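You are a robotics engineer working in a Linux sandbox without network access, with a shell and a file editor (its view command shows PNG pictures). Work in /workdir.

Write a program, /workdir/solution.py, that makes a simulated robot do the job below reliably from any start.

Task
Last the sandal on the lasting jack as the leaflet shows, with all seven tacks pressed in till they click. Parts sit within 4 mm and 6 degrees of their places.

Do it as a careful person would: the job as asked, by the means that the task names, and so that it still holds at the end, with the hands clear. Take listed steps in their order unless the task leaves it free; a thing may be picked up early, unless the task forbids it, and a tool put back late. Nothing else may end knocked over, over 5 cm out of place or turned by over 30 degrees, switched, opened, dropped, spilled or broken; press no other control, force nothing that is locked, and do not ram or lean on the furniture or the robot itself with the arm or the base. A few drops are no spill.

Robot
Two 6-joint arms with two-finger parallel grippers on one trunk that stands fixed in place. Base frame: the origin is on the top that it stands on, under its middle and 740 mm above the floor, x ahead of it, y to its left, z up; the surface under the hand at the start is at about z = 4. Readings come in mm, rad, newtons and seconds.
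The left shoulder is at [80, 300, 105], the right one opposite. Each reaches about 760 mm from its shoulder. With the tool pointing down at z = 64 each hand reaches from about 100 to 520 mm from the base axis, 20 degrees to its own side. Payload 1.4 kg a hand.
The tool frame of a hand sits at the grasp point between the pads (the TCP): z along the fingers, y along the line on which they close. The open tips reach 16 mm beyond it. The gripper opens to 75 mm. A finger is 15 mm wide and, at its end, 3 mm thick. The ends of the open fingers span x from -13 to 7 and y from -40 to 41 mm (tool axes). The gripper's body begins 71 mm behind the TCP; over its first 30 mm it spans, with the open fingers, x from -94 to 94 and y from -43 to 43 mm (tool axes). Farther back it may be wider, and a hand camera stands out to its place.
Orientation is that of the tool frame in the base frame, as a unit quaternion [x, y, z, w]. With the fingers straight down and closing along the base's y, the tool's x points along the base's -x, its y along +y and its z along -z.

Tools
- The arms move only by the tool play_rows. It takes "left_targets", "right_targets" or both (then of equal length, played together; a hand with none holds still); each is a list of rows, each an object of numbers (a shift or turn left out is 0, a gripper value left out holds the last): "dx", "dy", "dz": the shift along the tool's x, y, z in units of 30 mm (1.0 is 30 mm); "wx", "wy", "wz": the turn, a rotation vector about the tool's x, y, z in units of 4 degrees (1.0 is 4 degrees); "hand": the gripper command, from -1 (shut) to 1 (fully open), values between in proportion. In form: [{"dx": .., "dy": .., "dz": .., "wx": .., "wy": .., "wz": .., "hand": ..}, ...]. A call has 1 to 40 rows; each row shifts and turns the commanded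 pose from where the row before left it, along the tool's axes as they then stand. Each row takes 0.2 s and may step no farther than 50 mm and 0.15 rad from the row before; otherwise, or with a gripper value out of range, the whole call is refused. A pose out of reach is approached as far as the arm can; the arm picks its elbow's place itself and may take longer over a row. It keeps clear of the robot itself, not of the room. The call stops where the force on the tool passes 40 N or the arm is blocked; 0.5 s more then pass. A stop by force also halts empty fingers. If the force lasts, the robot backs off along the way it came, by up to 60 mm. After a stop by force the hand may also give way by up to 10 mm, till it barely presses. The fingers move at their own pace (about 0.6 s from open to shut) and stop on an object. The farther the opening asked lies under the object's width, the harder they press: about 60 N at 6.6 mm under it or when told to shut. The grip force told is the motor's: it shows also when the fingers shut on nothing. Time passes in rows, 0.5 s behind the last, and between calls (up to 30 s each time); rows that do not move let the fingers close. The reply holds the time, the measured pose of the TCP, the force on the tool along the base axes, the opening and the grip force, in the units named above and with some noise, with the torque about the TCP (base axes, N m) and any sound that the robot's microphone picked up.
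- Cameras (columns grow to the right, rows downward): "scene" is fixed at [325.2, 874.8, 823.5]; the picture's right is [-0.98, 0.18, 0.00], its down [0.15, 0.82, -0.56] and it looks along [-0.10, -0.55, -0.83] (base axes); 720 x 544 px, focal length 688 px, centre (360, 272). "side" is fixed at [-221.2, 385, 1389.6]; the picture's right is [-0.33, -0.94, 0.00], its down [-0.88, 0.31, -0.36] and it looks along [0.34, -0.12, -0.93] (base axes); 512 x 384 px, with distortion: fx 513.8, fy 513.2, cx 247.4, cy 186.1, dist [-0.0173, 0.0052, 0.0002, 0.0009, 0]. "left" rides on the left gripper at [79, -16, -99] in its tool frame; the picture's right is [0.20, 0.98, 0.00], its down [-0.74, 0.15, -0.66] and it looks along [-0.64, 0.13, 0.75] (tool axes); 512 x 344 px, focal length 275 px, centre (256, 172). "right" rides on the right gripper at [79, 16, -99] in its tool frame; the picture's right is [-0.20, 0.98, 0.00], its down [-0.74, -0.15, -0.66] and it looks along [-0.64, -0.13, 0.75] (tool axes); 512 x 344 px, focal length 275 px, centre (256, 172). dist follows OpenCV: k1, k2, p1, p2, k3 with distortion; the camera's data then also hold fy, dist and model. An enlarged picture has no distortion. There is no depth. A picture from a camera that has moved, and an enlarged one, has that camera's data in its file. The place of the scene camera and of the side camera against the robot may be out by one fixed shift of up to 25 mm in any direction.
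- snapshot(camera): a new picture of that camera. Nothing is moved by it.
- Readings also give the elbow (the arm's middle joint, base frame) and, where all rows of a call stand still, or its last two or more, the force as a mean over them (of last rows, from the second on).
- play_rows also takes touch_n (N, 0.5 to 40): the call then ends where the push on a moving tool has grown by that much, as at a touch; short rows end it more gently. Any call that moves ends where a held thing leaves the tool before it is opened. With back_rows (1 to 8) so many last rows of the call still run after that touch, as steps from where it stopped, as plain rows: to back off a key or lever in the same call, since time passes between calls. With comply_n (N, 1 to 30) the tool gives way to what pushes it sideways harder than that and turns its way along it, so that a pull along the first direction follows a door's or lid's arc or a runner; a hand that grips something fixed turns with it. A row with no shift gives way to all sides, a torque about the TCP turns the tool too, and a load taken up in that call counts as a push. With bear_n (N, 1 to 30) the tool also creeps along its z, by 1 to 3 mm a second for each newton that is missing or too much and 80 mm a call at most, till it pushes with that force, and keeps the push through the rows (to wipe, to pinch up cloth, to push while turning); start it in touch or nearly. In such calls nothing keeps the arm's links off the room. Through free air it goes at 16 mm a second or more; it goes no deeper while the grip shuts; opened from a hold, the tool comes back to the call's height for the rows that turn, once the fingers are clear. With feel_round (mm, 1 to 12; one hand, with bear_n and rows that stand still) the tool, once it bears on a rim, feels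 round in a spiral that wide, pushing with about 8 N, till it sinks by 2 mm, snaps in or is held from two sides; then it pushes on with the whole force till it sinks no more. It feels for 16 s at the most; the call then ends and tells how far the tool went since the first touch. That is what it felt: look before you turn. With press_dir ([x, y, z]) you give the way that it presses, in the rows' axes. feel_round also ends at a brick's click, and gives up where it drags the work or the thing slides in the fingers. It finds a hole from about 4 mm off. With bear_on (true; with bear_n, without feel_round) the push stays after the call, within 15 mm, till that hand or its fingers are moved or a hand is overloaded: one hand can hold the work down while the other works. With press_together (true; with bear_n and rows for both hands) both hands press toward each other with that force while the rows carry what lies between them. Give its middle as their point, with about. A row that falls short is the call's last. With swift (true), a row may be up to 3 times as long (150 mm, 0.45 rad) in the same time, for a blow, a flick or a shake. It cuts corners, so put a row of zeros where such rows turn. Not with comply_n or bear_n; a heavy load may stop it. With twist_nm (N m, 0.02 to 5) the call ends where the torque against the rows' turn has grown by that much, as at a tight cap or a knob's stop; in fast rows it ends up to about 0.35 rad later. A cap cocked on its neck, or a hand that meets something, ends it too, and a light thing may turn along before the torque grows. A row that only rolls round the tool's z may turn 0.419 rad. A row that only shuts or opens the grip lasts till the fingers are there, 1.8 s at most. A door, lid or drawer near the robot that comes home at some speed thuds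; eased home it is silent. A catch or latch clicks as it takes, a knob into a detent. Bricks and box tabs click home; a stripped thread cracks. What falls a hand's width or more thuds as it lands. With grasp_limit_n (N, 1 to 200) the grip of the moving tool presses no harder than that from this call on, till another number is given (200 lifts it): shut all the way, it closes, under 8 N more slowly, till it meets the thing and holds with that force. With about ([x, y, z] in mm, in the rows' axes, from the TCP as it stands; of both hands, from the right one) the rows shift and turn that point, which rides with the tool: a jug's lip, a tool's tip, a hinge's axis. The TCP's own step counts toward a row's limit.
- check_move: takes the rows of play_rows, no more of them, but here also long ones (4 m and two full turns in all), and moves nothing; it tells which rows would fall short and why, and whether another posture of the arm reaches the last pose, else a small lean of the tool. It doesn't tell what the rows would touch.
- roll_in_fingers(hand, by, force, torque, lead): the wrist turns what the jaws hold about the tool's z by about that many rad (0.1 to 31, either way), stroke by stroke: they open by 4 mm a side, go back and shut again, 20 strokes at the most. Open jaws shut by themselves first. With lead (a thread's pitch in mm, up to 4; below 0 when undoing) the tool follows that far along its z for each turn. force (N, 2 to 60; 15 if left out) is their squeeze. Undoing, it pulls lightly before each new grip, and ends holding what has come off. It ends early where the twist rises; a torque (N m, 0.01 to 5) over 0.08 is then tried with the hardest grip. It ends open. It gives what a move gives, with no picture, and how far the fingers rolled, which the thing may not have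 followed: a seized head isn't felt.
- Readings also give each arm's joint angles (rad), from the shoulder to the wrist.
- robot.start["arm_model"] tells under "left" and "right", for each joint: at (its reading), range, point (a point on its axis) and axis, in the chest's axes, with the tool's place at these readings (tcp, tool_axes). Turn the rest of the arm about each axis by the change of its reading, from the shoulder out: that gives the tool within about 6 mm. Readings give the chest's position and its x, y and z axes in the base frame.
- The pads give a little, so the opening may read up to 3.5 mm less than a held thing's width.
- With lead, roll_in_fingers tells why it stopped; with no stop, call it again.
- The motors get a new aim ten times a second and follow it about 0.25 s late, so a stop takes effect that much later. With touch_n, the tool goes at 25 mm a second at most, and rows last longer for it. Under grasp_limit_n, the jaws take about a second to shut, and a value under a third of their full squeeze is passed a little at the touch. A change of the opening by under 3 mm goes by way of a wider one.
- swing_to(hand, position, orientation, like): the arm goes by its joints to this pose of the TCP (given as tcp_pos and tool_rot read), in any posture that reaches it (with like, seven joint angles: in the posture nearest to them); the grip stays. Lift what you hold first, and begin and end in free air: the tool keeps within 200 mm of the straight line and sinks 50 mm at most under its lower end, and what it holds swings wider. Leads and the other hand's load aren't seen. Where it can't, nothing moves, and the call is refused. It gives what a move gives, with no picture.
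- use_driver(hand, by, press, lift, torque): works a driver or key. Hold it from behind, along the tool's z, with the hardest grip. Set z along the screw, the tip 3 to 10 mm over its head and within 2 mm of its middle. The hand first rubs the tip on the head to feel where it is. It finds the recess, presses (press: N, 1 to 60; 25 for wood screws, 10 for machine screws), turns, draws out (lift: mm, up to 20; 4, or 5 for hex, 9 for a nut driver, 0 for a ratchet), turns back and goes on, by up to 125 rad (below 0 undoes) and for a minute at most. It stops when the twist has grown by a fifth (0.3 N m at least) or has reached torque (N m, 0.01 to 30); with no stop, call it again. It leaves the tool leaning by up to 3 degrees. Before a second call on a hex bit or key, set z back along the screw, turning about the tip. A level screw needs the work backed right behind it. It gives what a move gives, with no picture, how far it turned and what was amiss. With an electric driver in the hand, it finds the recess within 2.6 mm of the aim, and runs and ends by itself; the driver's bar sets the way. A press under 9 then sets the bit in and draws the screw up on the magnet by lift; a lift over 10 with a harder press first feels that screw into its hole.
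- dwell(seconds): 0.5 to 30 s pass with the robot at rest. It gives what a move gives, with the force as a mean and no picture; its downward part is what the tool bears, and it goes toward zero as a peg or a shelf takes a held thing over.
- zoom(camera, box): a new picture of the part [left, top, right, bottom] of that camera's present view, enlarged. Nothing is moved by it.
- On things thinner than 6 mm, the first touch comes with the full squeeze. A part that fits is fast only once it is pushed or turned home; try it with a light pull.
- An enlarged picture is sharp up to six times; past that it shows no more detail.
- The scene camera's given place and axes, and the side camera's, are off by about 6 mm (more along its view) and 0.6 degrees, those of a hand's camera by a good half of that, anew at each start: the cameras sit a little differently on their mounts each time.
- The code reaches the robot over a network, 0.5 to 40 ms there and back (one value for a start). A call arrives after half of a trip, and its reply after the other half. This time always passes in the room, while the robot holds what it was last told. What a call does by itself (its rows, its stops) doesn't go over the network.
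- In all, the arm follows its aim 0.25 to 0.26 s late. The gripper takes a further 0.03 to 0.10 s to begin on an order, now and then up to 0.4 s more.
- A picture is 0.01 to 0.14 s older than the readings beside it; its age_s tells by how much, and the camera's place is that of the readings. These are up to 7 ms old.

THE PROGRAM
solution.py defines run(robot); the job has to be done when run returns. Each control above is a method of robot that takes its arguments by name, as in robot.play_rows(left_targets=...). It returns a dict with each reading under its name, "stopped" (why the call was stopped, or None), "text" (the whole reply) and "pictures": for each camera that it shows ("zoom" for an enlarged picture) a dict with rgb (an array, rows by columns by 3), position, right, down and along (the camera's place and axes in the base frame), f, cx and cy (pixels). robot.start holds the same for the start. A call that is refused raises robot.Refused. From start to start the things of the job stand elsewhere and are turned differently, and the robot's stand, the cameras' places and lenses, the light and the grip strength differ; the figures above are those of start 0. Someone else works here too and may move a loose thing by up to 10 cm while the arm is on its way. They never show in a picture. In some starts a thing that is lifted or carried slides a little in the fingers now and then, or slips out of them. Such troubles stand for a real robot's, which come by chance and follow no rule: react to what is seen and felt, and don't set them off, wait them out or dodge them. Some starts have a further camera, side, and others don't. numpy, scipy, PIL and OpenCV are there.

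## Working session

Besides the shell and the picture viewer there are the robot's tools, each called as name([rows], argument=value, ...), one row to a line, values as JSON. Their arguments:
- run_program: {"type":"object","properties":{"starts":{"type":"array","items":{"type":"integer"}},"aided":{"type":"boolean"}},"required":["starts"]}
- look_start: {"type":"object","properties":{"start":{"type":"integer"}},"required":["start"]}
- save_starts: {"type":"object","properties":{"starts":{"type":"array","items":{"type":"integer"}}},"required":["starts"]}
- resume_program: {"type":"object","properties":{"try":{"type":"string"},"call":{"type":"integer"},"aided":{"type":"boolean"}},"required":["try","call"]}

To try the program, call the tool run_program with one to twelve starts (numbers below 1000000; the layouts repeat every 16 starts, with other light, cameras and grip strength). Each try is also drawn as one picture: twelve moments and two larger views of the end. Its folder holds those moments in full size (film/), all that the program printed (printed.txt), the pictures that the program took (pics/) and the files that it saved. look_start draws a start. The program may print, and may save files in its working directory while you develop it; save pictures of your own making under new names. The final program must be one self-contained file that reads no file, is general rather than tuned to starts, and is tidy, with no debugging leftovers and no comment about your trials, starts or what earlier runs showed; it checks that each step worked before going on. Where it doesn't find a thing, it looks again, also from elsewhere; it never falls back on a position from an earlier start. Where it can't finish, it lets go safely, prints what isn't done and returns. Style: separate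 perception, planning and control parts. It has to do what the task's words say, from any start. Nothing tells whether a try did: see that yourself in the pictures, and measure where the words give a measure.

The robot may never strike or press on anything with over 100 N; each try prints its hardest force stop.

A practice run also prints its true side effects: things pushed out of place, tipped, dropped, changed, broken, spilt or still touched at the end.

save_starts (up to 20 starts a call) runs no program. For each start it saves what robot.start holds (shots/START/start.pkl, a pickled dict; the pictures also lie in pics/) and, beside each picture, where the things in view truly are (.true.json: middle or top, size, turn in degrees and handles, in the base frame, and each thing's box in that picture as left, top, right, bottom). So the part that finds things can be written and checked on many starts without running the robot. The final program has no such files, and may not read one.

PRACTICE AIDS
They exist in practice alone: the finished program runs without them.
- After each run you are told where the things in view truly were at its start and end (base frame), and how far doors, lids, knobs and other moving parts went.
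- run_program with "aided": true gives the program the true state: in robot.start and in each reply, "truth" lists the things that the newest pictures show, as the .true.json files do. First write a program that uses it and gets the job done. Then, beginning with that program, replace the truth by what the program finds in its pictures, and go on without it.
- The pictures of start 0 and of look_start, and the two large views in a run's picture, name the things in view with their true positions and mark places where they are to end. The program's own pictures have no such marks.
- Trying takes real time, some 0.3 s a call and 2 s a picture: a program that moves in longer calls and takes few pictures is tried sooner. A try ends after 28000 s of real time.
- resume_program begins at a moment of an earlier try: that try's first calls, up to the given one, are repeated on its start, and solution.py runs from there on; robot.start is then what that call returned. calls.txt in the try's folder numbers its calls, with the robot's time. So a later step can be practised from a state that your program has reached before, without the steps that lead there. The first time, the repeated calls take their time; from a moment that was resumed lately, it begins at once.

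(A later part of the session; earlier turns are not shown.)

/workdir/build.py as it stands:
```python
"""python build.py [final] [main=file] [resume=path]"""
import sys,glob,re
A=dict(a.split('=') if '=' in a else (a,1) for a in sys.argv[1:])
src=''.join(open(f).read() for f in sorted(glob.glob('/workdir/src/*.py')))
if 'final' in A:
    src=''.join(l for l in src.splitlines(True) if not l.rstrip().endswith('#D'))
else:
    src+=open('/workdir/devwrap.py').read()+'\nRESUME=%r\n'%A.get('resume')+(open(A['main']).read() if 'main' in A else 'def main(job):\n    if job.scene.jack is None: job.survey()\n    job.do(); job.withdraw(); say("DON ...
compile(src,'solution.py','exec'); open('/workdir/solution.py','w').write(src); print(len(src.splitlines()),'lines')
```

```bash
cd /workdir && cat src/h_job.py
```

```text
# ======================================================================
# Control: bringing a held thing to its place, by sight
# ======================================================================

class Mounting:
    """A held thing on its way onto the jack or the last (the base). The other arm watches from the side.

    Poses of the thing, and the focus (the points that matter most once it is in place), are in the base's frame.
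    """

    def __init__(self, job, work, place, focus, border):
        self.job, self.scene, self.work, self.thing, self.arm = job, job.scene, work, work.arm.held, work.arm
        self.shape, self.base = self.scene.base_for(self.thing)
        self.way = inv(self.base) @ work.way
        self.focus, self.border, self.views, self.offsets = np.array(focus, float), border, [], {}
        self.own = apply(inv(self.way[-1] if place is None else place), focus)
        self.along = X if self.thing.part in SLIDING else Z

    def tool(self, T):
        """The tool pose that gives the thing this pose on the base."""
        return self.base @ T @ inv(self.arm.in_hand)

    def miss(self, T):
        """How far the thing's points of the focus are from where the pose T puts them."""
        return apply(inv(self.base) @ self.thing.pose, self.own) - apply(T, self.own)

    def look(self, arm):
        return arm.look(np.r_[apply(self.base, self.focus), apply(self.thing.pose, self.own)], self.border)

    def measure_afresh(self, reach, goal):
        """Measures from the sides that tell most, for a thing that is next lined up at the goal.

        These pictures are kept till the thing touches something, since one side alone tells little of depth.
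        """
        watcher, views = self.arm.partner, []
        tools = np.array([self.arm.pose, self.tool(goal), self.tool(self.way[-1])])
        focus = apply(self.base @ goal, self.own)
        for q in plan_watch(self.scene, watcher, (self.shape, self.base), focus, tools, self.base[:3, :3] @ self.along):
            if joint_span(q, watcher.q) > 1:
                offset = self.offsets.get(watcher.hand.stand, np.eye(4))
                self.job.go(watcher, q, OPEN)
                self.offsets[watcher.hand.stand] = offset
            views.append(self.look(watcher))
        self.views = views + [self.look(self.arm)]
        self.fit([self.views], reach)

    def measure(self, reach=3):
        fresh = [self.look(arm) for arm in (self.arm.partner, self.arm) if not arm.parked]
        self.fit([self.views + fresh, fresh], reach)

    def fit(self, choices, reach):
        """Updates the poses of the base and of the thing in the fingers; they may be off by about reach (mm)."""
        arm, name, found = self.arm, self.thing.part.name, []
        for views, reach in ((choices[0], reach), (choices[-1], reach + 6)):
            loose, offsets = 1 if self.views else reach / 9, dict(self.offsets)
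            base = Body(self.shape, self.base, (1 if self.views else 0.2) * np.array([4, 4, 3, 0.012, 0.012, 0.03]))
            held = Body(self.thing.part.mesh, arm.in_hand, loose * np.array([4, 1.5, 4, 0.05, 0.15, 0.05]), arm.name)
            base, held = fit_shapes([base, held], views, reach, samples=450, offsets=offsets)
            say("  measured %d %.2f %.2f | %.2f %.2f" % (len(views), base.support, base.seen, held.support, held.seen), "base", (apply(inv(self.base) @ base.pose, self.focus) - self.focus).mean(0).round(1), (rotvec(inv(self.base) @ base.pose) / DEG).round(1), "held", (apply(held.pose, self.own) - apply(arm.in_hand, self.own)).mean(0).round(1), (rotvec(held.pose @ inv(arm.in_hand)) / DEG).round(1), base.slips.get(arm.partner.hand.stand))  #D
            for view in choices[-1]:  #D
                draw("m", view, [(self.shape, base.drawn[view]), (self.thing.part.mesh, held.drawn[view])])  #D
            found.append((base.support + held.support - 0.1 * len(found), base, held, offsets))
            if min(base.support, held.support) > 0.6:
                break
        _, base, held, self.offsets = max(found, key=lambda fit: fit[0])
        if held.support < 0.45:
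            raise Trouble(f"the {name} is not held as it should be")
        if base.support < 0.45:
            raise Trouble(f"the place for the {name} is not where it was")
        self.base = base.pose
        arm.hold(self.thing, held.pose)
        if self.thing.part is not LAST:
            self.scene.move_assembly(base.pose)

    def come_near(self):
        self.job.reach(self.arm, self.tool(self.way[0]))
        self.measure_afresh(8, self.way[1])

    def line_up(self, T, within=0.5):
        """Moves the thing freely to a pose, and corrects it by sight."""
        self.arm.move([self.tool(T)], 8)
        for _ in range(3):
            self.settle(T, within)
            if self.views:
                self.measure()
            else:
                self.measure_afresh(4, T)
            miss = self.miss(T)
            say("  lined up", miss.round(1).tolist())  #D
            if np.linalg.norm(miss - 0.7 * np.outer(miss @ self.along, self.along), axis=1).max() < 1.6 * within:
                return
        self.settle(T, within)

    def settle(self, T, within):
        self.arm.settle(self.tool(T), apply(self.arm.in_hand, self.own.mean(0)), within, self.base[:3, :3] @ self.along)

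    def go_on(self, poses, step=4):
        """Moves the thing on through poses, where it may touch. Returns how far it stays from the last one."""
        self.arm.move([self.tool(T) for T in poses], step, free=False)
        self.views = []
        say("  short", self.miss(poses[-1]).round(1).tolist(), (rotvec(inv(self.base @ poses[-1]) @ self.thing.pose) / DEG).round(1), self.arm.force)  #D
        return self.miss(poses[-1]).mean(0)

    def thread(self, above, depth, circles=(0.8, 1.4, 2.0)):
        """Lowers the thing from a pose by a depth at which holes and pins have met.

        Where it is held up, it feels round in circles; if that fails, it is lifted and tried again a little aside.
        """
        inside = shifted(above, -depth * Z)
        for aside in np.r_[[0 * Z, 0 * Z], 1.2 * compass(4)]:
            self.line_up(shifted(above, aside))
            short = self.go_on([shifted(inside, aside)])
            for radius in circles:
                if short[2] > 1.7:
                    short = self.go_on(shifted(inside, aside + radius * compass(8)[np.r_[0:8, 0]]), 1.0)
            self.measure()
            miss = self.miss(inside)
            say("  threaded", miss.round(1).tolist())  #D
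            if miss[:, 2].max() < 2.2 and np.linalg.norm(miss[:, :2], axis=1).max() < 3:
                return
        raise Trouble(f"the {self.thing.part.name} does not go on")

    def slide(self, place):
        """Slides the thing along the sole to its place. Where it catches, it goes back and on again at another height."""
        for lift in (1.5, 0.5, 2.6, 1.5):
            along = self.miss(place).mean(0)[0]
            for share in (1, 0.5, 0) if abs(along) > 20 else (1, 0):
                short = self.go_on([shifted(place, [share * along, 0, lift])], 6)[0]
            if short * np.sign(along) < 3:
                return
            self.go_on([shifted(place, [short + 6 * np.sign(along), 0, lift])])
        raise Trouble(f"the {self.thing.part.name} does not slide home")

    def press_in(self, entry):
        """Presses the held tack into its hole, starting a little aside by the entry, with more force while it sinks.

        Where the tip is held up, the tack is lifted, measured and tried again a little farther aside.
        """
        arm, above, seat = self.arm, self.way[1], shifted(self.way[-1], -2 * Z)
        for aside in entry + np.r_[[0 * Z, 0 * Z], 1.8 * compass(4)]:
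            self.line_up(shifted(above, aside), 0.4)
            self.go_on([shifted(seat, aside + 11 * Z)])
            arm.snapped = False
            for force, highest in ((4, 99), (6.5, 8.5), (9.5, 6), (13, 6), (17, 6)):
                below = shifted(seat, aside * (force < 5) + (self.miss(seat)[0, 2] - 3) * Z)
                arm.press([self.tool(below)], arm.in_hand[:3, 3], -force * Z)
                say("  pressed", force, self.miss(seat).round(1), arm.force, arm.snapped)  #D
                if arm.snapped:
                    return
                if self.miss(seat)[0, 2] > highest:
                    break
            else:
                return
            arm.relax()
        raise Trouble("the tack does not go in")

    def release(self, rest):
        """Lets go of the thing, which is to settle in the pose rest. Returns the pose in which it is then seen."""
        guesses = [rest, inv(self.base) @ self.thing.pose]
        self.job.let_go(self.arm, self.work)
        self.thing.pose, self.border = self.base @ rest, self.border + 10
        seen = self.inspect(self.thing, guesses)
        if seen is None:
            self.job.seek_again(self.thing)
            raise Trouble(f"the {self.thing.part.name} has not stayed where it was put")
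        return seen

    def inspect(self, thing, guesses):
        """Measures a thing on the jack or the last, together with what it is on. Returns its pose there, or None."""
        part, (shape, base), found = thing.part, self.scene.base_for(thing), []
        views = [self.look(arm) for arm in (self.arm.partner, self.arm) if not arm.parked]
        for reach, guess in itertools.product((3.5, 9), guesses):
            bodies = [Body(shape, base, (1.5, 1.5, 1, 0.01, 0.01, 0.02)),
                      Body(part.mesh, base @ guess, reach * np.array([0.8, 0.8, 0.8, 0.012, 0.012, 0.012]))]
            under, fit = fit_shapes(bodies, views, reach, samples=450, offsets=dict(self.offsets))
            say("  inspected %.2f %.2f | %.2f %.2f" % (under.support, under.seen, fit.support, fit.seen), dpose(under.pose, fit.pose))  #D
            found.append((under.support + fit.support - 0.03 * len(found), under, fit))
            if min(under.support, fit.support) > 0.72:
                break
        _, under, fit = max(found, key=lambda fit: fit[0])
        for view in views:  #D
            draw("i", view, [(shape, under.drawn[view]), (part.mesh, fit.drawn[view])])  #D
        if fit.support < 0.45:
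            return None
        if part is not LAST:
            self.scene.move_assembly(under.pose)
        thing.pose = fit.pose
        return inv(under.pose) @ fit.pose


# ======================================================================
# The job
# ======================================================================

def laid_flat(T, z):
    return pose([T[0, 3], T[1, 3], z], rot(Z * math.atan2(T[1, 0], T[0, 0])))


def misfit(T, place, points):
    """By how much the pose T has these points off their places, at the most: sideways and in height."""
    off = apply(T @ inv(place), points) - points
    return np.linalg.norm(off[:, :2], axis=1).max(), np.abs(off[:, 2]).max()


def tab_holes(part):
    return np.array([(x, y, TAB_TOP) for x, y in HOLES[part.name] if y])


def tack_place(hole):
    return pose([*hole, TAB_TOP if hole[1] else INSOLE])


class Job(Handling):
    MOST_TRIES = 9

    def __init__(self, robot):
        super().__init__(robot)
        self.clicked, self.tries = [], 0

    def mount_last(self, last):
        self.clear_the_way()
        work = self.fetch(last, goal_site(self.scene, last, pose()))
        checkpoint(self, "last held")  #D
        mounting = Mounting(self, work, None, [(-19.5, 0, 61), (19.5, 0, 61)], 75)
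        mounting.come_near()
        mounting.thread(mounting.way[1], 10, ())
        for z in (17, 6, 0):
            mounting.go_on([shifted(LAST_ON_JACK, z * Z)])
        seen = mounting.release(LAST_ON_JACK)
        sideways, height = misfit(seen, LAST_ON_JACK, apply(LAST_ON_JACK, [(30, 0, -40), (110, 20, 0), (110, -20, 0)]))
        say("  verdict", sideways, height)  #D
        last.placed = sideways < 4.5 and height < 3.5

    def mount_sheet(self, thing):
        place, pins = PLACES[thing.part], np.array([(x, 0, 8) for x in PINS])
        work = self.fetch(thing, goal_site(self.scene, thing, place))
        checkpoint(self, thing.part.name + " held")  #D
        mounting = Mounting(self, work, None, pins, 60 if thing.part is INSOLE_PART else 35)
        mounting.come_near()
        mounting.thread(mounting.way[1], 8)
        rest = laid_flat(mounting.way[-1], place[2, 3])
        sideways, height = misfit(mounting.release(rest), rest, pins)
        say("  verdict", sideways, height)  #D
        if sideways < 2.5 and height < 2.5:
            thing.pose, thing.placed = self.scene.thing(LAST).pose @ place, True

    def hang(self, thing):
        """Slides a strap or the heel piece onto the last, as far as the hold allows."""
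        place = PLACES[thing.part]
        work = self.fetch(thing, goal_site(self.scene, thing, place))
        checkpoint(self, thing.part.name + " held")  #D
        mounting = Mounting(self, work, place, tab_holes(thing.part), 45)
        say("  way", mounting.way[:, :3, 3].round(1).tolist())  #D
        mounting.come_near()
        mounting.line_up(mounting.way[1], 0.7)
        mounting.go_on(mounting.way[2:], 6)
        mounting.measure()
        if gap(mounting.way[-1], place)[0] < 1:
            mounting.along = Z
            mounting.line_up(shifted(place, 1.0 * Z))
        mounting.release(laid_flat(inv(mounting.base) @ thing.pose, TAB_TOP))

    def slide_home(self, thing):
        """Takes a strap or the heel piece where it hangs on the last, and slides it to its place."""
        place = PLACES[thing.part]
        plan = plan_direct(self.arms, *slide_sites(self.scene, thing, place))
        if plan is None:
            raise Trouble(f"no hand can slide the {thing.part.name} home")
        _, take, work = plan
        try:
            if not self.close_on(thing, take):
                raise Trouble(f"the {thing.part.name} is not held as it should be")
            mounting = Mounting(self, work, place, tab_holes(thing.part), 45)
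            mounting.measure_afresh(5, place)
            mounting.slide(place)
            mounting.along = Z
            mounting.line_up(shifted(place, 1.0 * Z))
        except Trouble:
            if take.arm.held:
                self.let_go(take.arm, take)
            raise
        mounting.release(laid_flat(inv(mounting.base) @ thing.pose, TAB_TOP))

    def mount_piece(self, thing):
        """One stage in bringing a strap or the heel piece to its place. The more tries it has had, the less it must be true."""
        last, place = self.scene.thing(LAST), PLACES[thing.part]

        def within(sideways, height):
            off = misfit(inv(last.pose) @ thing.pose, place, tab_holes(thing.part))
            say("  verdict", np.round(off, 1))  #D
            return thing in self.scene.lying() and off[0] < sideways and off[1] < height

        tolerance = min(1.0 + 0.3 * self.tries, 3.0)
        if not within(90, 9):
            self.hang(thing)
        elif not within(tolerance - 0.5, 2.5):
            self.slide_home(thing)
        if within(tolerance, 2.5):
            thing.pose, thing.placed = last.pose @ laid_flat(inv(last.pose) @ thing.pose, TAB_TOP), True

    def choose_tack(self, goal):
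        """The tack in a hand, or else the one that is best got to the goal."""
        tacks = self.scene.loose(TACK)
        held = [arm.held for arm in self.arms if arm.held in tacks]
        plans = [] if held else [plan_direct(self.arms, pick_site(self.scene, tack), goal) for tack in tacks]
        say("  tack costs", [plan and round(plan[0], 1) for plan in plans])  #D
        return held[0] if held else tacks[np.argmin([(plan[0] if plan else 20) + 3 * len(t.missed) for plan, t in zip(plans, tacks)])]

    def set_tack(self, part, hole):
        """Presses a tack into one of the holes that go with a part."""
        last, piece, place = self.scene.thing(LAST), self.scene.thing(part), tack_place(hole)
        goal = goal_site(self.scene, self.scene.loose(TACK)[0], place)
        tack = self.choose_tack(goal)
        work = self.fetch(tack, goal)
        checkpoint(self, "tack held")  #D
        mounting = Mounting(self, work, None, [apply(place, -TACK_PIN * Z)], 34)
        off = apply(inv(last.pose) @ piece.pose @ inv(PLACES[part]), place[:3, 3]) - place[:3, 3]
        mounting.come_near()
        mounting.press_in(0.35 * off * [1, 1, 0] * bool(hole[1]))
        if work.arm.snapped:
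            self.clicked.append(hole)
            tack.placed = True
            try:
                self.let_go(work.arm, work)
            finally:
                tack.pose = last.pose @ place
        else:
            seen = mounting.release(shifted(mounting.way[-1], 1.5 * Z))
            tack.placed = np.linalg.norm(seen[:2, 3] - hole) < 3 and seen[2, 2] > 0.97
        if work.arm.snapped and any(other[1] and other not in self.clicked for other in HOLES[part.name]):
            mounting.focus, mounting.border = tab_holes(part), 35
            mounting.inspect(piece, [inv(last.pose) @ piece.pose])
            piece.pose = last.pose @ laid_flat(inv(last.pose) @ piece.pose, TAB_TOP)

    def push_home(self, tack, hole):
        """Presses on a tack that stands in its hole with the shut fingertips."""
        work = next(iter(push_site(self.scene, tack).all(self.arms)), None)
        if work is None:
            raise Trouble("no hand can press on the tack")
        arm, tool = work.arm, work.way[-1] @ work.grasp.pose
        self.reach(arm, shifted(tool, -30 * work.direction), 0)
        shape, base = self.scene.assembly(), self.scene.thing(LAST).pose
        fit = fit_shape(shape, base, [arm.look(tack.middle[None], 45)], 6, (4, 4, 2, 0.01, 0.01, 0.02))
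        if fit.support < 0.45:
            raise Trouble("the last is not where it was")
        self.scene.move_assembly(fit.pose)
        tool, point = fit.pose @ inv(base) @ tool, apply(inv(work.grasp.pose), (TACK_HEAD + 3) * Z)
        arm.move([tool], 8)
        arm.settle(tool, point, 0.8)
        arm.snapped = False
        for force in (4, 9, 15, 22):
            arm.press([shifted(tool, (arm.pose[2, 3] - tool[2, 3] - 5) * Z)], point, -force * Z)
            say("  pushed", force, (arm.pose[:3, 3] - tool[:3, 3]).round(1), arm.force, arm.snapped)  #D
            if arm.snapped:
                self.clicked.append(hole)
                tack.pose = fit.pose @ tack_place(hole)
                break
        arm.back_out()

    def clear_the_way(self):
        """Sets aside what lies where the mounted last would keep the hands from it."""
        for thing in self.scene.lying():
            if thing.part is not LAST and thing in self.scene.things and under_the_work(self.scene, thing):
                self.set_aside(thing)

    def audit(self):
        """Looks whether all that was put in place is still there; what is not counts as loose or as lost."""
        last, views = self.scene.thing(LAST), self.view_sandal()
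        if not views:
            return
        whole = max((fit_shape(self.scene.assembly(), last.pose, views, reach, (5, 5, 3, 0.02, 0.02, 0.04), [(JACK, self.scene.jack)])
                     for reach in (4, 10)), key=lambda fit: fit.support)
        say("  audit", round(whole.support, 2), dpose(last.pose, whole.pose))  #D
        if whole.support < 0.35:
            raise Trouble("the last is not where it was")
        self.scene.move_assembly(whole.pose)
        for thing in [t for t in self.scene.things if t.placed and t is not last]:
            part, before = thing.part, thing.pose
            tacked = any(hole in self.clicked for hole in HOLES.get(part.name, [])) or part is INSOLE_PART and self.clicked
            if tacked or part is TACK and any(self.scene.tack_at(hole) is thing for hole in self.clicked):
                continue
            fit = fit_shape(part.mesh, before, views, 3, (3, 3, 1.5, 0.02, 0.02, 0.05), self.scene.blockers(thing))
            colour = np.mean([shade(part, fit.pose, view, LAST) for view in views])
            say("  audit", part.name, round(fit.support, 2), round(fit.seen, 2), round(colour, 2), dpose(before, fit.pose))  #D
            if fit.seen > 0.3 and (fit.support < 0.42 or colour < -0.1 or gap(before, fit.pose)[0] > 3):
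                thing.placed = False
                self.seek_again(thing)

    def steps_left(self):
        """The leaflet's steps that are not done: a part, and the hole if a tack is to go through it."""
        placed = [thing.part for thing in self.scene.things if thing.placed]
        return [(part, hole) for part in PLACES for hole in [None] * (part not in placed) + HOLES.get(part.name, [])
                if hole not in self.clicked]

    def do_step(self, part, hole):
        say("STEP", part.name, hole, self.tries)  #D
        needed = TACK if hole else part
        for arm in self.arms:
            if arm.held and arm.held.part is not needed:
                self.set_aside(arm.held)
        standing = hole and self.scene.tack_at(hole)
        if standing:
            self.push_home(standing, hole)
        elif not self.scene.loose(needed):
            self.find_missing(needed)
            report(self)  #D
        elif hole:
            self.set_tack(part, hole)
        else:
            mount = self.mount_last if part is LAST else self.mount_piece if part in SLIDING else self.mount_sheet
            mount(self.scene.thing(part))

    def take_bearings(self, setbacks):
        """After a setback, or if something was heard to fall, puts the hands in order and checks the sandal."""
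        if setbacks or any(arm.thudded for arm in self.arms):
            self.recover(afresh=setbacks > 1)
            for arm in self.arms:
                arm.thudded = False
            if any(thing.placed for thing in self.scene.things):
                self.audit()

    def do(self):
        """Works through the steps. After a setback a step is tried again."""
        tries, setbacks = collections.Counter(), []
        while self.steps_left():
            try:
                self.take_bearings(len(setbacks))
                step = self.steps_left()[0]
                self.tries = tries[step] = tries[step] + 1
                if self.tries > self.MOST_TRIES:
                    break
                self.do_step(*step)
                setbacks = []
            except (Trouble, self.robot.Refused) as trouble:
                say("TROUBLE", trouble)  #D
                setbacks.append(trouble)
                if len(setbacks) > self.MOST_TRIES:
                    break
            checkpoint(self, "after step")  #D
        if self.steps_left():
            raise setbacks[-1] if setbacks else Trouble("a part does not come to its place")

    def withdraw(self):
        """Lays down what the hands still hold, and takes them clear."""
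        with contextlib.suppress(Trouble):
            self.recover(afresh=True)
        for arm in self.arms + self.arms:
            if not arm.parked:
                with contextlib.suppress(Trouble):
                    self.park(arm)


def run(robot):
    job = Job(robot)
    try:
        job.survey()
        job.do()
    except (Trouble, robot.Refused) as trouble:
        left = [f"the tack at {hole} mm" if hole else f"the {part.name}" for part, hole in job.steps_left()]
        print(f"Stopped, as {trouble}. Not in place: {', '.join(left)}.")
    job.withdraw()
```

```bash
cd /workdir && cat src/g_hands.py && python build.py && tail -30 solution.py
```

```text
# ======================================================================
# Control: taking things up, changing the hold, and bringing them to their places
# ======================================================================

class Handling(Lookout):
    def refit(self, thing, views, reach):
        """Updates the pose of a thing that is not in the hand which took the pictures."""
        leaning = all(abs(np.dot(rest[2, :3], thing.pose[2, :3])) < 0.995 for rest in thing.part.rests) and thing.part is not TACK
        tilt = 0.06 if leaning else 0.015
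        fit = fit_shape(thing.part.mesh, thing.pose, views, reach, (8, 8, 2.5, tilt, tilt, 0.15), self.scene.blockers(thing))
        say("  refit", thing.part.name, round(fit.support, 2), round(fit.seen, 2), (thing.part.middle(fit.pose) - thing.middle).round(1), dpose(thing.pose, fit.pose))  #D
        draw("refit", views[-1], [(thing.part.mesh, fit.pose)])  #D
        if fit.support < 0.45 or fit.seen < min(0.15, 6 / thing.part.radius) or shade(thing.part, fit.pose, views[-1]) < -0.3:
            return False
        thing.pose = fit.pose
        return True

    def seek_again(self, thing):
        """Looks for a thing around where it was."""
        self.views = []
        fit = self.examine(thing.part, thing.middle, [thing.pose], [thing])
        twin = any(t.part is thing.part and np.linalg.norm(t.middle - t.part.middle(fit.pose)) < 9 for t in self.scene.lying([thing]))
        if fit.merit > 0.68 and not twin:
            thing.pose = fit.pose
        else:
            self.scene.things.remove(thing)

    def feel_in_hand(self, arm, views, reach):
        """Updates the pose of the held thing in the fingers. Returns False if the pictures show that it is not there."""
        part = arm.held.part
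        turns = np.array([0.04, 0.12, 0.04]) * (0.001 if part is TACK else 1)
        fit = fit_shape(part.mesh, arm.in_hand, views, reach, (3, 0.7, 3, *turns), self.scene.blockers(arm.held), arm.name)
        say("  in hand", part.name, round(fit.support, 2), round(fit.seen, 2), dpose(arm.in_hand @ pose(inv(arm.in_hand)[:3, 3]), fit.pose @ pose(inv(arm.in_hand)[:3, 3])))  #D
        draw("inhand", views[-1], [(part.mesh, views[-1].hand.tool @ fit.pose)])  #D
        if fit.seen < 0.12 or fit.support < 0.4:
            return fit.seen < 0.12
        sight = unit(part.middle(fit.pose) - arm.calibration.mount()[:3, 3]) * (part is TACK)      # too small to tell its distance
        arm.hold(arm.held, shifted(fit.pose, sight * np.dot(sight, part.middle(arm.in_hand) - part.middle(fit.pose))))
        return True

    def size_up(self, thing, work, earlier=()):
        """Brings the open hand over a thing, or after an earlier look nearer to it, and measures it. Returns all the views."""
        arm, (back, reach) = work.arm, (16, 3) if earlier else (45, 8)
        before = thing.pose = thing.pose if earlier else work.way[-1]
        tool = shifted(thing.pose @ work.grasp.pose, -back * work.direction)
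        if earlier:
            arm.move([tool])
        else:
            self.reach(arm, tool, work.opening)
        views = [*earlier, arm.look(apply(thing.pose, thing.part.corners), reach + 4)]
        if not self.refit(thing, views, reach):
            arm.back_out(14)
            self.seek_again(thing)
            raise Trouble(f"the {thing.part.name} is not where it was")
        if thing.part is TACK:
            thing.pose = spun_like(thing.pose, before)
        return views

    def close_on(self, thing, work, views=None):
        """Brings the open hand to a thing, by sight, and shuts it. Returns whether the fingers hold something."""
        arm, grasp = work.arm, work.grasp
        self.size_up(thing, work, views or self.size_up(thing, work))
        tool = thing.pose @ grasp.pose
        above = shifted(tool, -2.5 * grasp.touching * work.direction)
        arm.move([above], 7, free=False)
        arm.settle(above, within=0.8, along=0.7 * work.direction, tries=4, free=False)
        if grasp.touching:
            arm.touch_down(work.direction, 2.5)
        arm.grip(0, 60 if thing.part is LAST or thing.part is TACK and 5 < grasp.width < 20 else 25)
        self.views = []
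        in_hand = inv(arm.pose) @ thing.pose
        say("  shut", thing.part.name, arm.opening, _STATE["reply"][arm.name + "_gripper_force"], "for", round(grasp.width, 1), dpose(tool, arm.pose))  #D
        arm.grasp = grasp
        arm.hold(thing, squeezed(in_hand, inv(grasp.pose)))
        return grasp.width - 5.5 < arm.opening < grasp.width * 1.1 + 3

    def take(self, thing, goal, waiting=()):
        """Takes a thing up, after what hinders that. It is planned anew if the robot or a close look speaks against it."""
        waiting = [*waiting, thing]
        while other := hindrance(self.scene, thing, waiting):
            self.set_aside(other, waiting)
            waiting.append(other)
        for _ in range(14):
            work = plan_pick(self.scene, thing, goal)
            if work is None:
                break
            arm, tool = work.arm, work.way[-1] @ work.grasp.pose
            self.make_way(arm)
            if arm.may_reach(tool, work.opening):
                say("PICK", thing.part.name, arm.name, "width %.1f open %.1f cost %.2f+%.2f" % (work.grasp.width, work.opening, work.cost, work.grasp.cost), tool[:3, 2])  #D
                views = self.size_up(thing, work)
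                as_planned = np.less(gap(tool, thing.pose @ work.grasp.pose), (2.5, 0.06)).all()
                if as_planned or pick_site(self.scene, thing).work(arm, work.grasp):
                    return self.pick(thing, work, views)
        raise Trouble(f"no hand can get at the {thing.part.name}")

    def pick(self, thing, work, views):
        arm = work.arm
        if self.close_on(thing, work, views):
            start = arm.pose
            arm.move([shifted(start, T[:3, 3] - work.way[-1][:3, 3]) for T in work.way[-2::-1]], 10)
            arm.trail = []
            if self.feel_in_hand(arm, [arm.look(apply(thing.pose, thing.part.corners))], 4):
                return
            arm.move([shifted(start, 2 * Z)], 10, free=False)
        thing.missed.append(work.grasp.pose)
        self.let_go(arm, work)
        self.seek_again(thing)
        raise Trouble(f"the {thing.part.name} is not held as it should be")

    def let_go(self, arm, work):
        """Opens the hand and draws it back."""
        arm.hold(None)
        with contextlib.suppress(Stopped):
            arm.relax()
        arm.grip(work.opening)
        arm.trail = [plan_retreat(self.scene, arm, work.direction)]
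        arm.back_out(12)

    def lay_down(self, work):
        arm, thing = work.arm, work.arm.held
        say("LAY", thing.part.name, work.way[-1][:3, 3])  #D
        self.reach(arm, work.way[0] @ inv(arm.in_hand))
        tool = work.way[-1] @ inv(arm.in_hand)
        arm.move([shifted(tool, (4 - min(tip_height(tool, work.grasp.width), 0)) * Z)], 10)
        arm.touch_down(-Z, 4)
        self.let_go(arm, work)
        thing.pose, self.views = work.way[-1], []
        if not self.refit(thing, [arm.look(apply(thing.pose, thing.part.corners), 12)], 8):
            self.seek_again(thing)

    def set_aside(self, thing, waiting=()):
        """Lays a thing down on a free part of the bench."""
        say("SET ASIDE", thing.part.name)  #D
        if thing in self.scene.lying():
            self.take(thing, None, waiting)
        work = plan_laying_down(self.scene, next(arm for arm in self.arms if arm.held is thing))
        if work is None:
            raise Trouble(f"there is no room to lay the {thing.part.name} down")
        self.lay_down(work)

    def recover(self, afresh):
        """Draws the hands back into free air and checks what they hold. To start afresh, they lay it down."""
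        for arm in self.arms:
            arm.back_out()
        for arm in self.arms:
            thing = arm.held
            if thing and arm.opening < arm.grasp.width - 7:
                say("LOST", thing.part.name)  #D
                arm.hold(None)
                self.scene.things.remove(thing)
                self.views = []
            elif thing and (not self.feel_in_hand(arm, [arm.look(apply(thing.pose, thing.part.corners), 15)], 8) or afresh):
                self.set_aside(thing)

    def hand_over(self, giver, T, goal):
        """Holds the thing up in the pose T, and has the other hand take it with a grasp that works at the goal."""
        thing, taker = giver.held, giver.partner
        say("HAND OVER", thing.part.name, T[:3, 3])  #D
        self.reach(giver, T @ inv(giver.in_hand))
        site = handover_site(self.scene, thing.part, thing.pose, giver, giver.q, giver.grasp, self.scene.hard_clouds([thing]))
        plan = plan_direct([taker], site, goal)
        if plan is None:
            raise Trouble(f"the {taker.name} hand cannot get at the {thing.part.name}")
        if not self.close_on(thing, plan[1]):
            self.let_go(taker, plan[1])
            giver.hold(thing, giver.in_hand)
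            raise Trouble(f"the {taker.name} hand has missed the {thing.part.name}")
        self.let_go(giver, Work(giver, giver.grasp, None, thing.pose[:3, :3] @ giver.grasp.approach, giver.grasp.width + 12, 0))
        self.park(giver)
        self.feel_in_hand(taker, [taker.look(apply(thing.pose, thing.part.corners))], 5)

    def fetch(self, thing, goal):
        """Gets a thing into a hand, with a hold that works at the goal. Returns the work to be done there."""
        for _ in range(7):
            if thing not in self.scene.things:
                raise Trouble(f"the {thing.part.name} is lost")
            arm = next((arm for arm in self.arms if arm.held is thing), None)
            if arm is None:
                self.take(thing, goal)
                continue
            hold = present_hold(arm)
            work = goal.work(arm, hold.grasp) or goal.eased(1.8).work(arm, hold.grasp)
            if any(arm.thudded for arm in self.arms):
                raise Trouble("something has fallen")
            if work:
                return work
            change = plan_change_of_hold(self.scene, thing, [hold], goal)
            if change is None:
                self.set_aside(thing)
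            elif isinstance(change[2], Work):
                self.lay_down(change[2])
            else:
                self.hand_over(arm, change[2], goal)
        raise Trouble(f"no hold on the {thing.part.name} suits its place")
3314 lines
    robot.start['chest position'] = S['chest']
    for a in S['arms']:
        robot.start.update({a['name'] + '_tcp_pos': a['reading'][:3, 3], a['name'] + '_tool_rot': Rotation.from_matrix(a['reading'][:3, :3]).as_quat(), a['name'] + '_opening': a['opening'], a['name'] + '_ft_force': a['force']})
    job = Job(robot); job.scene.jack = S['jack']; vars(job).update(S['job'])
    for name, d in S['things']:
        t = Thing(next(p for p in PARTS if p.name == name), d['pose']); vars(t).update(d); job.scene.things.append(t)
    for a, d in zip(job.arms, S['arms']):
        d = dict(d); a.calibration.bench_hue = d.pop('hue', None); a.kin.level = d.pop('klevel', np.eye(4)); a.calibration.values = d.pop('values'); a.calibration.told_mount = d.pop('told_mount'); h = d.pop('held'); d.pop('lens')
        d['grasp'] = d.get('grasp') and Grasp(*d['grasp'])
        vars(a).update(d); a.held = None if h is None else job.scene.things[h]
    _STATE['calls'] = S['calls']
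    return job
def run(robot):
    robot = _Proxy(robot); _STATE['truth'] = _STATE['truth0'] = robot.start.get('truth')
    job = restore(robot, pickle.load(open(RESUME, 'rb'))) if RESUME else Job(robot)
    try:
        main(job)
    except Trouble as t:
        say('GAVE UP',t); print('GAVE UP',t); checkpoint(job, 'gave up'); job.withdraw()
    except BaseException:
        say(traceback.format_exc()); print(traceback.format_exc()[-300:])
    checkpoint(job, 'end'); say('real', time.time() - _T0)

def report(job):
    for t in job.scene.things: say('   THING', t.part.name, t.middle.round(), 'tilt', round(math.degrees(math.acos(np.clip(t.pose[2, 2], -1, 1)))), 'placed' * t.placed)

RESUME=None
def main(job):
    if job.scene.jack is None: job.survey()
    job.do(); job.withdraw(); say("DONE"); print("DONE")
```

run_program(starts=[18,19,20,22,27,30])

```text
start 18: the program ran to its end; ended at 253 s after 157 calls; force stops 0; side effects: jack last is still touched; jack insole is still touched; picture: runs/044_start18/film.png
truly, at the start (base frame, mm): flat-soled last middle [423.0, 127.0, 56.0], turned -90.0 degrees; punched insole middle [413.0, -143.0, 15.0], turned -90.0 degrees; short shank middle [499.0, -163.0, 1.0], turned -156.0 degrees; pink vamp strap middle [367.0, 88.0, 17.0], turned 22.0 degrees; glitter toe band middle [125.0, -108.0, 16.0], turned 66.0 degrees; gold heel piece middle [145.0, 32.0, 14.0], turned -105.0 degrees; lasting tack middle [346.0, -87.0, 6.0], turned 18.0 degrees; lasting tack middle [210.0, -99.0, 6.0], turned 26.0 degrees; lasting tack middle [181.0, 302.0, 6.0], turned -167.0 degrees; lasting tack middle [510.0, 169.0, 6.0], turned -107.0 degrees; lasting tack middle [518.0, -29.0, 6.0], turned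 117.0 degrees; lasting tack middle [189.0, 106.0, 6.0], turned 90.0 degrees; lasting tack middle [332.0, 315.0, 6.0], turned -172.0 degrees; jewel stud middle [438.0, -394.0, 22.0], turned 0.0 degrees; bent shank middle [258.0, -372.0, 35.0], turned 0.0 degrees; tall silver strap middle [470.0, -462.0, 34.0], turned 0.0 degrees
truly, at the end (base frame, mm): flat-soled last middle [393.0, -473.0, 181.0], turned 153.0 degrees; punched insole middle [386.0, -469.0, 215.0], turned 153.0 degrees; short shank middle [499.0, -163.0, 1.0], turned -156.0 degrees; pink vamp strap middle [367.0, 88.0, 17.0], turned 22.0 degrees; glitter toe band middle [125.0, -108.0, 16.0], turned 66.0 degrees; gold heel piece middle [145.0, 32.0, 14.0], turned -105.0 degrees; lasting tack middle [346.0, -87.0, 6.0], turned 18.0 degrees; lasting tack middle [210.0, -99.0, 6.0], turned 26.0 degrees; lasting tack middle [181.0, 302.0, 6.0], turned -167.0 degrees; lasting tack middle [510.0, 169.0, 6.0], turned -107.0 degrees; lasting tack middle [518.0, -29.0, 6.0], turned 117.0 degrees; lasting tack middle [189.0, 106.0, 6.0], turned 90.0 degrees; lasting tack middle [332.0, 315.0, 6.0], turned -172.0 degrees; tall silver strap middle [470.0, -462.0, 34.0], turned 0.0 degrees; padded heel pin middle [498.0, -546.0, 33.0], turned 0.0 degrees; left footbed middle [311.0, -454.0, 33.0], turned 0.0 degrees
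GAVE UP there is no room to lay the insole down

start 19: the program ran to its end; ended at 333 s after 115 calls; force stops 0; side effects: none; picture: runs/044_start19/film.png
truly, at the start (base frame, mm): flat-soled last middle [511.0, 134.0, 29.0], turned -100.0 degrees; punched insole middle [413.0, -143.0, 15.0], turned -90.0 degrees; short shank middle [439.0, -190.0, 18.0], turned -177.0 degrees; pink vamp strap middle [169.0, -192.0, 12.0], turned 23.0 degrees; glitter toe band middle [341.0, -93.0, 16.0], turned -10.0 degrees; gold heel piece middle [356.0, 270.0, 14.0], turned -70.0 degrees; lasting tack middle [364.0, 32.0, 6.0], turned -87.0 degrees; lasting tack middle [102.0, 148.0, 6.0], turned -72.0 degrees; lasting tack middle [94.0, -86.0, 6.0], turned 79.0 degrees; lasting tack middle [164.0, 216.0, 6.0], turned -109.0 degrees; lasting tack middle [147.0, 112.0, 6.0], turned -97.0 degrees; lasting tack middle [284.0, -82.0, 6.0], turned 96.0 degrees; lasting tack middle [136.0, 15.0, 6.0], turned -73.0 degrees; jewel stud middle [438.0, -394.0, 22.0], turned 0.0 degrees; bent shank middle [258.0, -372.0, 35.0], turned 0.0 degrees; tall silver strap middle [470.0, -462.0, 34.0], turned 0.0 degrees
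truly, at the end (base frame, mm): flat-soled last middle [511.0, 134.0, 29.0], turned -100.0 degrees; punched insole middle [413.0, -143.0, 15.0], turned -90.0 degrees; short shank middle [439.0, -190.0, 18.0], turned -177.0 degrees; pink vamp strap middle [169.0, -192.0, 12.0], turned 23.0 degrees; glitter toe band middle [341.0, -93.0, 16.0], turned -10.0 degrees; gold heel piece middle [356.0, 270.0, 14.0], turned -70.0 degrees; lasting tack middle [364.0, 32.0, 6.0], turned -87.0 degrees; lasting tack middle [102.0, 148.0, 6.0], turned -72.0 degrees; lasting tack middle [94.0, -86.0, 6.0], turned 79.0 degrees; lasting tack middle [164.0, 216.0, 6.0], turned -109.0 degrees; lasting tack middle [147.0, 112.0, 6.0], turned -97.0 degrees; lasting tack middle [169.0, -57.0, 6.0], turned -151.0 degrees; lasting tack middle [136.0, 15.0, 6.0], turned -73.0 degrees; tall silver strap middle [470.0, -462.0, 34.0], turned 0.0 degrees; padded heel pin middle [498.0, -546.0, 33.0], turned 0.0 degrees; left footbed middle [311.0, -454.0, 33.0], turned 0.0 degrees
GAVE UP the tack is not where it was

start 20: the program ran to its end; ended at 1674 s after 1091 calls; force stops 0; side effects: none; picture: runs/044_start20/film.png
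truly, at the start (base frame, mm): flat-soled last middle [423.0, 227.0, 56.0], turned -90.0 degrees; punched insole middle [413.0, -43.0, 15.0], turned -90.0 degrees; short shank middle [477.0, -169.0, 1.0], turned 68.0 degrees; pink vamp strap middle [376.0, 207.0, 12.0], turned 168.0 degrees; glitter toe band middle [171.0, -52.0, 16.0], turned 126.0 degrees; gold heel piece middle [146.0, 153.0, 14.0], turned -95.0 degrees; lasting tack middle [247.0, 16.0, 6.0], turned 0.0 degrees; lasting tack middle [236.0, 89.0, 16.0], turned 97.0 degrees; lasting tack middle [330.0, 82.0, 6.0], turned 168.0 degrees; lasting tack middle [213.0, 412.0, 6.0], turned -24.0 degrees; lasting tack middle [344.0, 11.0, 6.0], turned -160.0 degrees; lasting tack middle [282.0, -8.0, 6.0], turned -23.0 degrees; lasting tack middle [180.0, 54.0, 6.0], turned 60.0 degrees; jewel stud middle [438.0, -294.0, 22.0], turned 0.0 degrees; tall silver strap middle [470.0, -362.0, 34.0], turned 0.0 degrees; left footbed middle [311.0, -354.0, 33.0], turned 0.0 degrees
truly, at the end (base frame, mm): flat-soled last middle [278.0, 72.0, 103.0], turned -90.0 degrees; punched insole middle [279.0, 73.0, 137.0], turned -90.0 degrees; short shank middle [278.0, 99.0, 140.0], turned 89.0 degrees; pink vamp strap middle [279.0, 45.0, 114.0], turned -90.0 degrees; glitter toe band middle [279.0, 0.0, 122.0], turned -90.0 degrees; gold heel piece middle [277.0, 164.0, 126.0], turned -90.0 degrees; lasting tack middle [449.0, 139.0, 6.0], turned -30.0 degrees; lasting tack middle [251.0, 45.0, 142.0], turned -22.0 degrees; lasting tack middle [553.0, 399.0, 6.0], turned -90.0 degrees; lasting tack middle [305.0, 45.0, 139.0], turned -58.0 degrees; lasting tack middle [192.0, 252.0, 6.0], turned -29.0 degrees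; lasting tack middle [254.0, 0.0, 139.0], turned -163.0 degrees; lasting tack middle [302.0, 0.0, 139.0], turned -170.0 degrees; padded heel pin middle [498.0, -446.0, 33.0], turned 0.0 degrees; pegged heel middle [495.0, -518.0, 26.0], turned 0.0 degrees; left slotted sole middle [311.0, -465.0, 33.0], turned 0.0 degrees
GAVE UP the left hand is held up

start 22: the program ran to its end; ended at 600 s after 269 calls; force stops 0; side effects: none; picture: runs/044_start22/film.png
truly, at the start (base frame, mm): flat-soled last middle [423.0, 127.0, 56.0], turned -90.0 degrees; punched insole middle [413.0, -143.0, 15.0], turned -90.0 degrees; short shank middle [333.0, -18.0, 1.0], turned -94.0 degrees; pink vamp strap middle [292.0, -116.0, 14.0], turned 157.0 degrees; glitter toe band middle [247.0, -94.0, 16.0], turned -119.0 degrees; gold heel piece middle [126.0, 201.0, 14.0], turned -40.0 degrees; lasting tack middle [491.0, 29.0, 6.0], turned -154.0 degrees; lasting tack middle [175.0, 60.0, 6.0], turned -174.0 degrees; lasting tack middle [86.0, -80.0, 6.0], turned -27.0 degrees; lasting tack middle [348.0, 113.0, 6.0], turned 103.0 degrees; lasting tack middle [265.0, 315.0, 6.0], turned 150.0 degrees; lasting tack middle [464.0, 275.0, 6.0], turned 139.0 degrees; lasting tack middle [117.0, 114.0, 6.0], turned -50.0 degrees; jewel stud middle [438.0, -394.0, 22.0], turned 0.0 degrees; bent shank middle [258.0, -372.0, 35.0], turned 0.0 degrees; tall silver strap middle [470.0, -462.0, 34.0], turned 0.0 degrees
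truly, at the end (base frame, mm): flat-soled last middle [278.0, -28.0, 103.0], turned -90.0 degrees; punched insole middle [278.0, -28.0, 137.0], turned -90.0 degrees; short shank middle [174.0, -143.0, 1.0], turned -133.0 degrees; pink vamp strap middle [118.0, -142.0, 12.0], turned -36.0 degrees; glitter toe band middle [149.0, -172.0, 11.0], turned 51.0 degrees; gold heel piece middle [126.0, 201.0, 14.0], turned -40.0 degrees; lasting tack middle [491.0, 29.0, 6.0], turned -154.0 degrees; lasting tack middle [175.0, 60.0, 6.0], turned -174.0 degrees; lasting tack middle [86.0, -80.0, 6.0], turned -27.0 degrees; lasting tack middle [155.0, -27.0, 6.0], turned 149.0 degrees; lasting tack middle [265.0, 315.0, 6.0], turned 150.0 degrees; lasting tack middle [464.0, 275.0, 6.0], turned 139.0 degrees; lasting tack middle [117.0, 114.0, 6.0], turned -50.0 degrees; tall silver strap middle [470.0, -462.0, 34.0], turned 0.0 degrees; padded heel pin middle [498.0, -546.0, 33.0], turned 0.0 degrees; left footbed middle [311.0, -454.0, 33.0], turned 0.0 degrees
GAVE UP no hand can get at the shank

start 27: the program ran to its end; ended at 573 s after 375 calls; force stops 0; side effects: none; picture: runs/044_start27/film.png
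truly, at the start (base frame, mm): flat-soled last middle [372.0, 384.0, 27.0], turned 74.0 degrees; punched insole middle [415.0, -154.0, 15.0], turned -85.0 degrees; short shank middle [388.0, 162.0, 14.0], turned -33.0 degrees; pink vamp strap middle [361.0, -77.0, 18.0], turned -2.0 degrees; glitter toe band middle [123.0, -21.0, 16.0], turned -52.0 degrees; gold heel piece middle [159.0, 226.0, 14.0], turned -6.0 degrees; lasting tack middle [235.0, -77.0, 6.0], turned 22.0 degrees; lasting tack middle [311.0, -175.0, 6.0], turned -68.0 degrees; lasting tack middle [392.0, 4.0, 6.0], turned 23.0 degrees; lasting tack middle [445.0, 51.0, 6.0], turned -151.0 degrees; lasting tack middle [523.0, -10.0, 6.0], turned 175.0 degrees; lasting tack middle [511.0, 145.0, 6.0], turned -13.0 degrees; lasting tack middle [181.0, -110.0, 6.0], turned -142.0 degrees; jewel stud middle [438.0, -394.0, 22.0], turned 0.0 degrees; bent shank middle [258.0, -372.0, 35.0], turned 0.0 degrees; tall silver strap middle [470.0, -462.0, 34.0], turned 0.0 degrees
truly, at the end (base frame, mm): flat-soled last middle [279.0, -28.0, 103.0], turned -89.0 degrees; punched insole middle [295.0, 10.0, 142.0], turned -100.0 degrees; short shank middle [302.0, 36.0, 144.0], turned 80.0 degrees; pink vamp strap middle [275.0, -84.0, 122.0], turned -91.0 degrees; glitter toe band middle [123.0, -21.0, 16.0], turned -52.0 degrees; gold heel piece middle [159.0, 226.0, 14.0], turned -6.0 degrees; lasting tack middle [120.0, -134.0, 6.0], turned 52.0 degrees; lasting tack middle [168.0, -191.0, 6.0], turned -89.0 degrees; lasting tack middle [392.0, 4.0, 6.0], turned 23.0 degrees; lasting tack middle [445.0, 51.0, 6.0], turned -151.0 degrees; lasting tack middle [523.0, -10.0, 6.0], turned 175.0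 degrees; lasting tack middle [511.0, 145.0, 6.0], turned -13.0 degrees; lasting tack middle [181.0, -110.0, 6.0], turned -142.0 degrees; tall silver strap middle [470.0, -462.0, 34.0], turned 0.0 degrees; padded heel pin middle [498.0, -546.0, 33.0], turned 0.0 degrees; jewel stud middle [438.0, -394.0, 22.0], turned 0.0 degrees
GAVE UP the last is not where it was

start 30: the program ran to its end; ended at 419 s after 207 calls; force stops 0; side effects: none; picture: runs/044_start30/film.png
truly, at the start (base frame, mm): flat-soled last middle [485.0, 58.0, 27.0], turned -85.0 degrees; punched insole middle [413.0, -143.0, 15.0], turned -90.0 degrees; short shank middle [436.0, -221.0, 18.0], turned 112.0 degrees; pink vamp strap middle [81.0, -166.0, 12.0], turned 94.0 degrees; glitter toe band middle [322.0, -133.0, 16.0], turned -51.0 degrees; gold heel piece middle [132.0, 68.0, 14.0], turned -3.0 degrees; lasting tack middle [328.0, 258.0, 6.0], turned 78.0 degrees; lasting tack middle [89.0, -48.0, 6.0], turned -45.0 degrees; lasting tack middle [137.0, 229.0, 6.0], turned 16.0 degrees; lasting tack middle [188.0, 66.0, 6.0], turned 1.0 degrees; lasting tack middle [372.0, 23.0, 6.0], turned 176.0 degrees; lasting tack middle [344.0, -60.0, 6.0], turned 146.0 degrees; lasting tack middle [149.0, -16.0, 6.0], turned -112.0 degrees; jewel stud middle [438.0, -394.0, 22.0], turned 0.0 degrees; bent shank middle [258.0, -372.0, 35.0], turned 0.0 degrees; tall silver strap middle [470.0, -462.0, 34.0], turned 0.0 degrees
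truly, at the end (base frame, mm): flat-soled last middle [278.0, -28.0, 103.0], turned -90.0 degrees; punched insole middle [278.0, -28.0, 137.0], turned -90.0 degrees; short shank middle [283.0, -99.0, 139.0], turned 112.0 degrees; pink vamp strap middle [81.0, -166.0, 12.0], turned 94.0 degrees; glitter toe band middle [167.0, -97.0, 16.0], turned -1.0 degrees; gold heel piece middle [132.0, 68.0, 14.0], turned -3.0 degrees; lasting tack middle [328.0, 258.0, 6.0], turned 78.0 degrees; lasting tack middle [89.0, -48.0, 6.0], turned -45.0 degrees; lasting tack middle [137.0, 229.0, 6.0], turned 16.0 degrees; lasting tack middle [188.0, 66.0, 6.0], turned 1.0 degrees; lasting tack middle [372.0, 23.0, 6.0], turned 176.0 degrees; lasting tack middle [344.0, -60.0, 6.0], turned 146.0 degrees; lasting tack middle [149.0, -16.0, 6.0], turned -112.0 degrees; tall silver strap middle [470.0, -462.0, 34.0], turned 0.0 degrees; padded heel pin middle [498.0, -546.0, 33.0], turned 0.0 degrees; left footbed middle [311.0, -454.0, 33.0], turned 0.0 degrees
(math.acos(np.clip(t.pose[2, 2], -1, 1)))), 'placed' * t.placed)
                                                                                                                                                    ~~~~~~~~~^~~~~~~~~~
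TypeError: can't multiply sequence by non-int of type 'numpy.bool'
```

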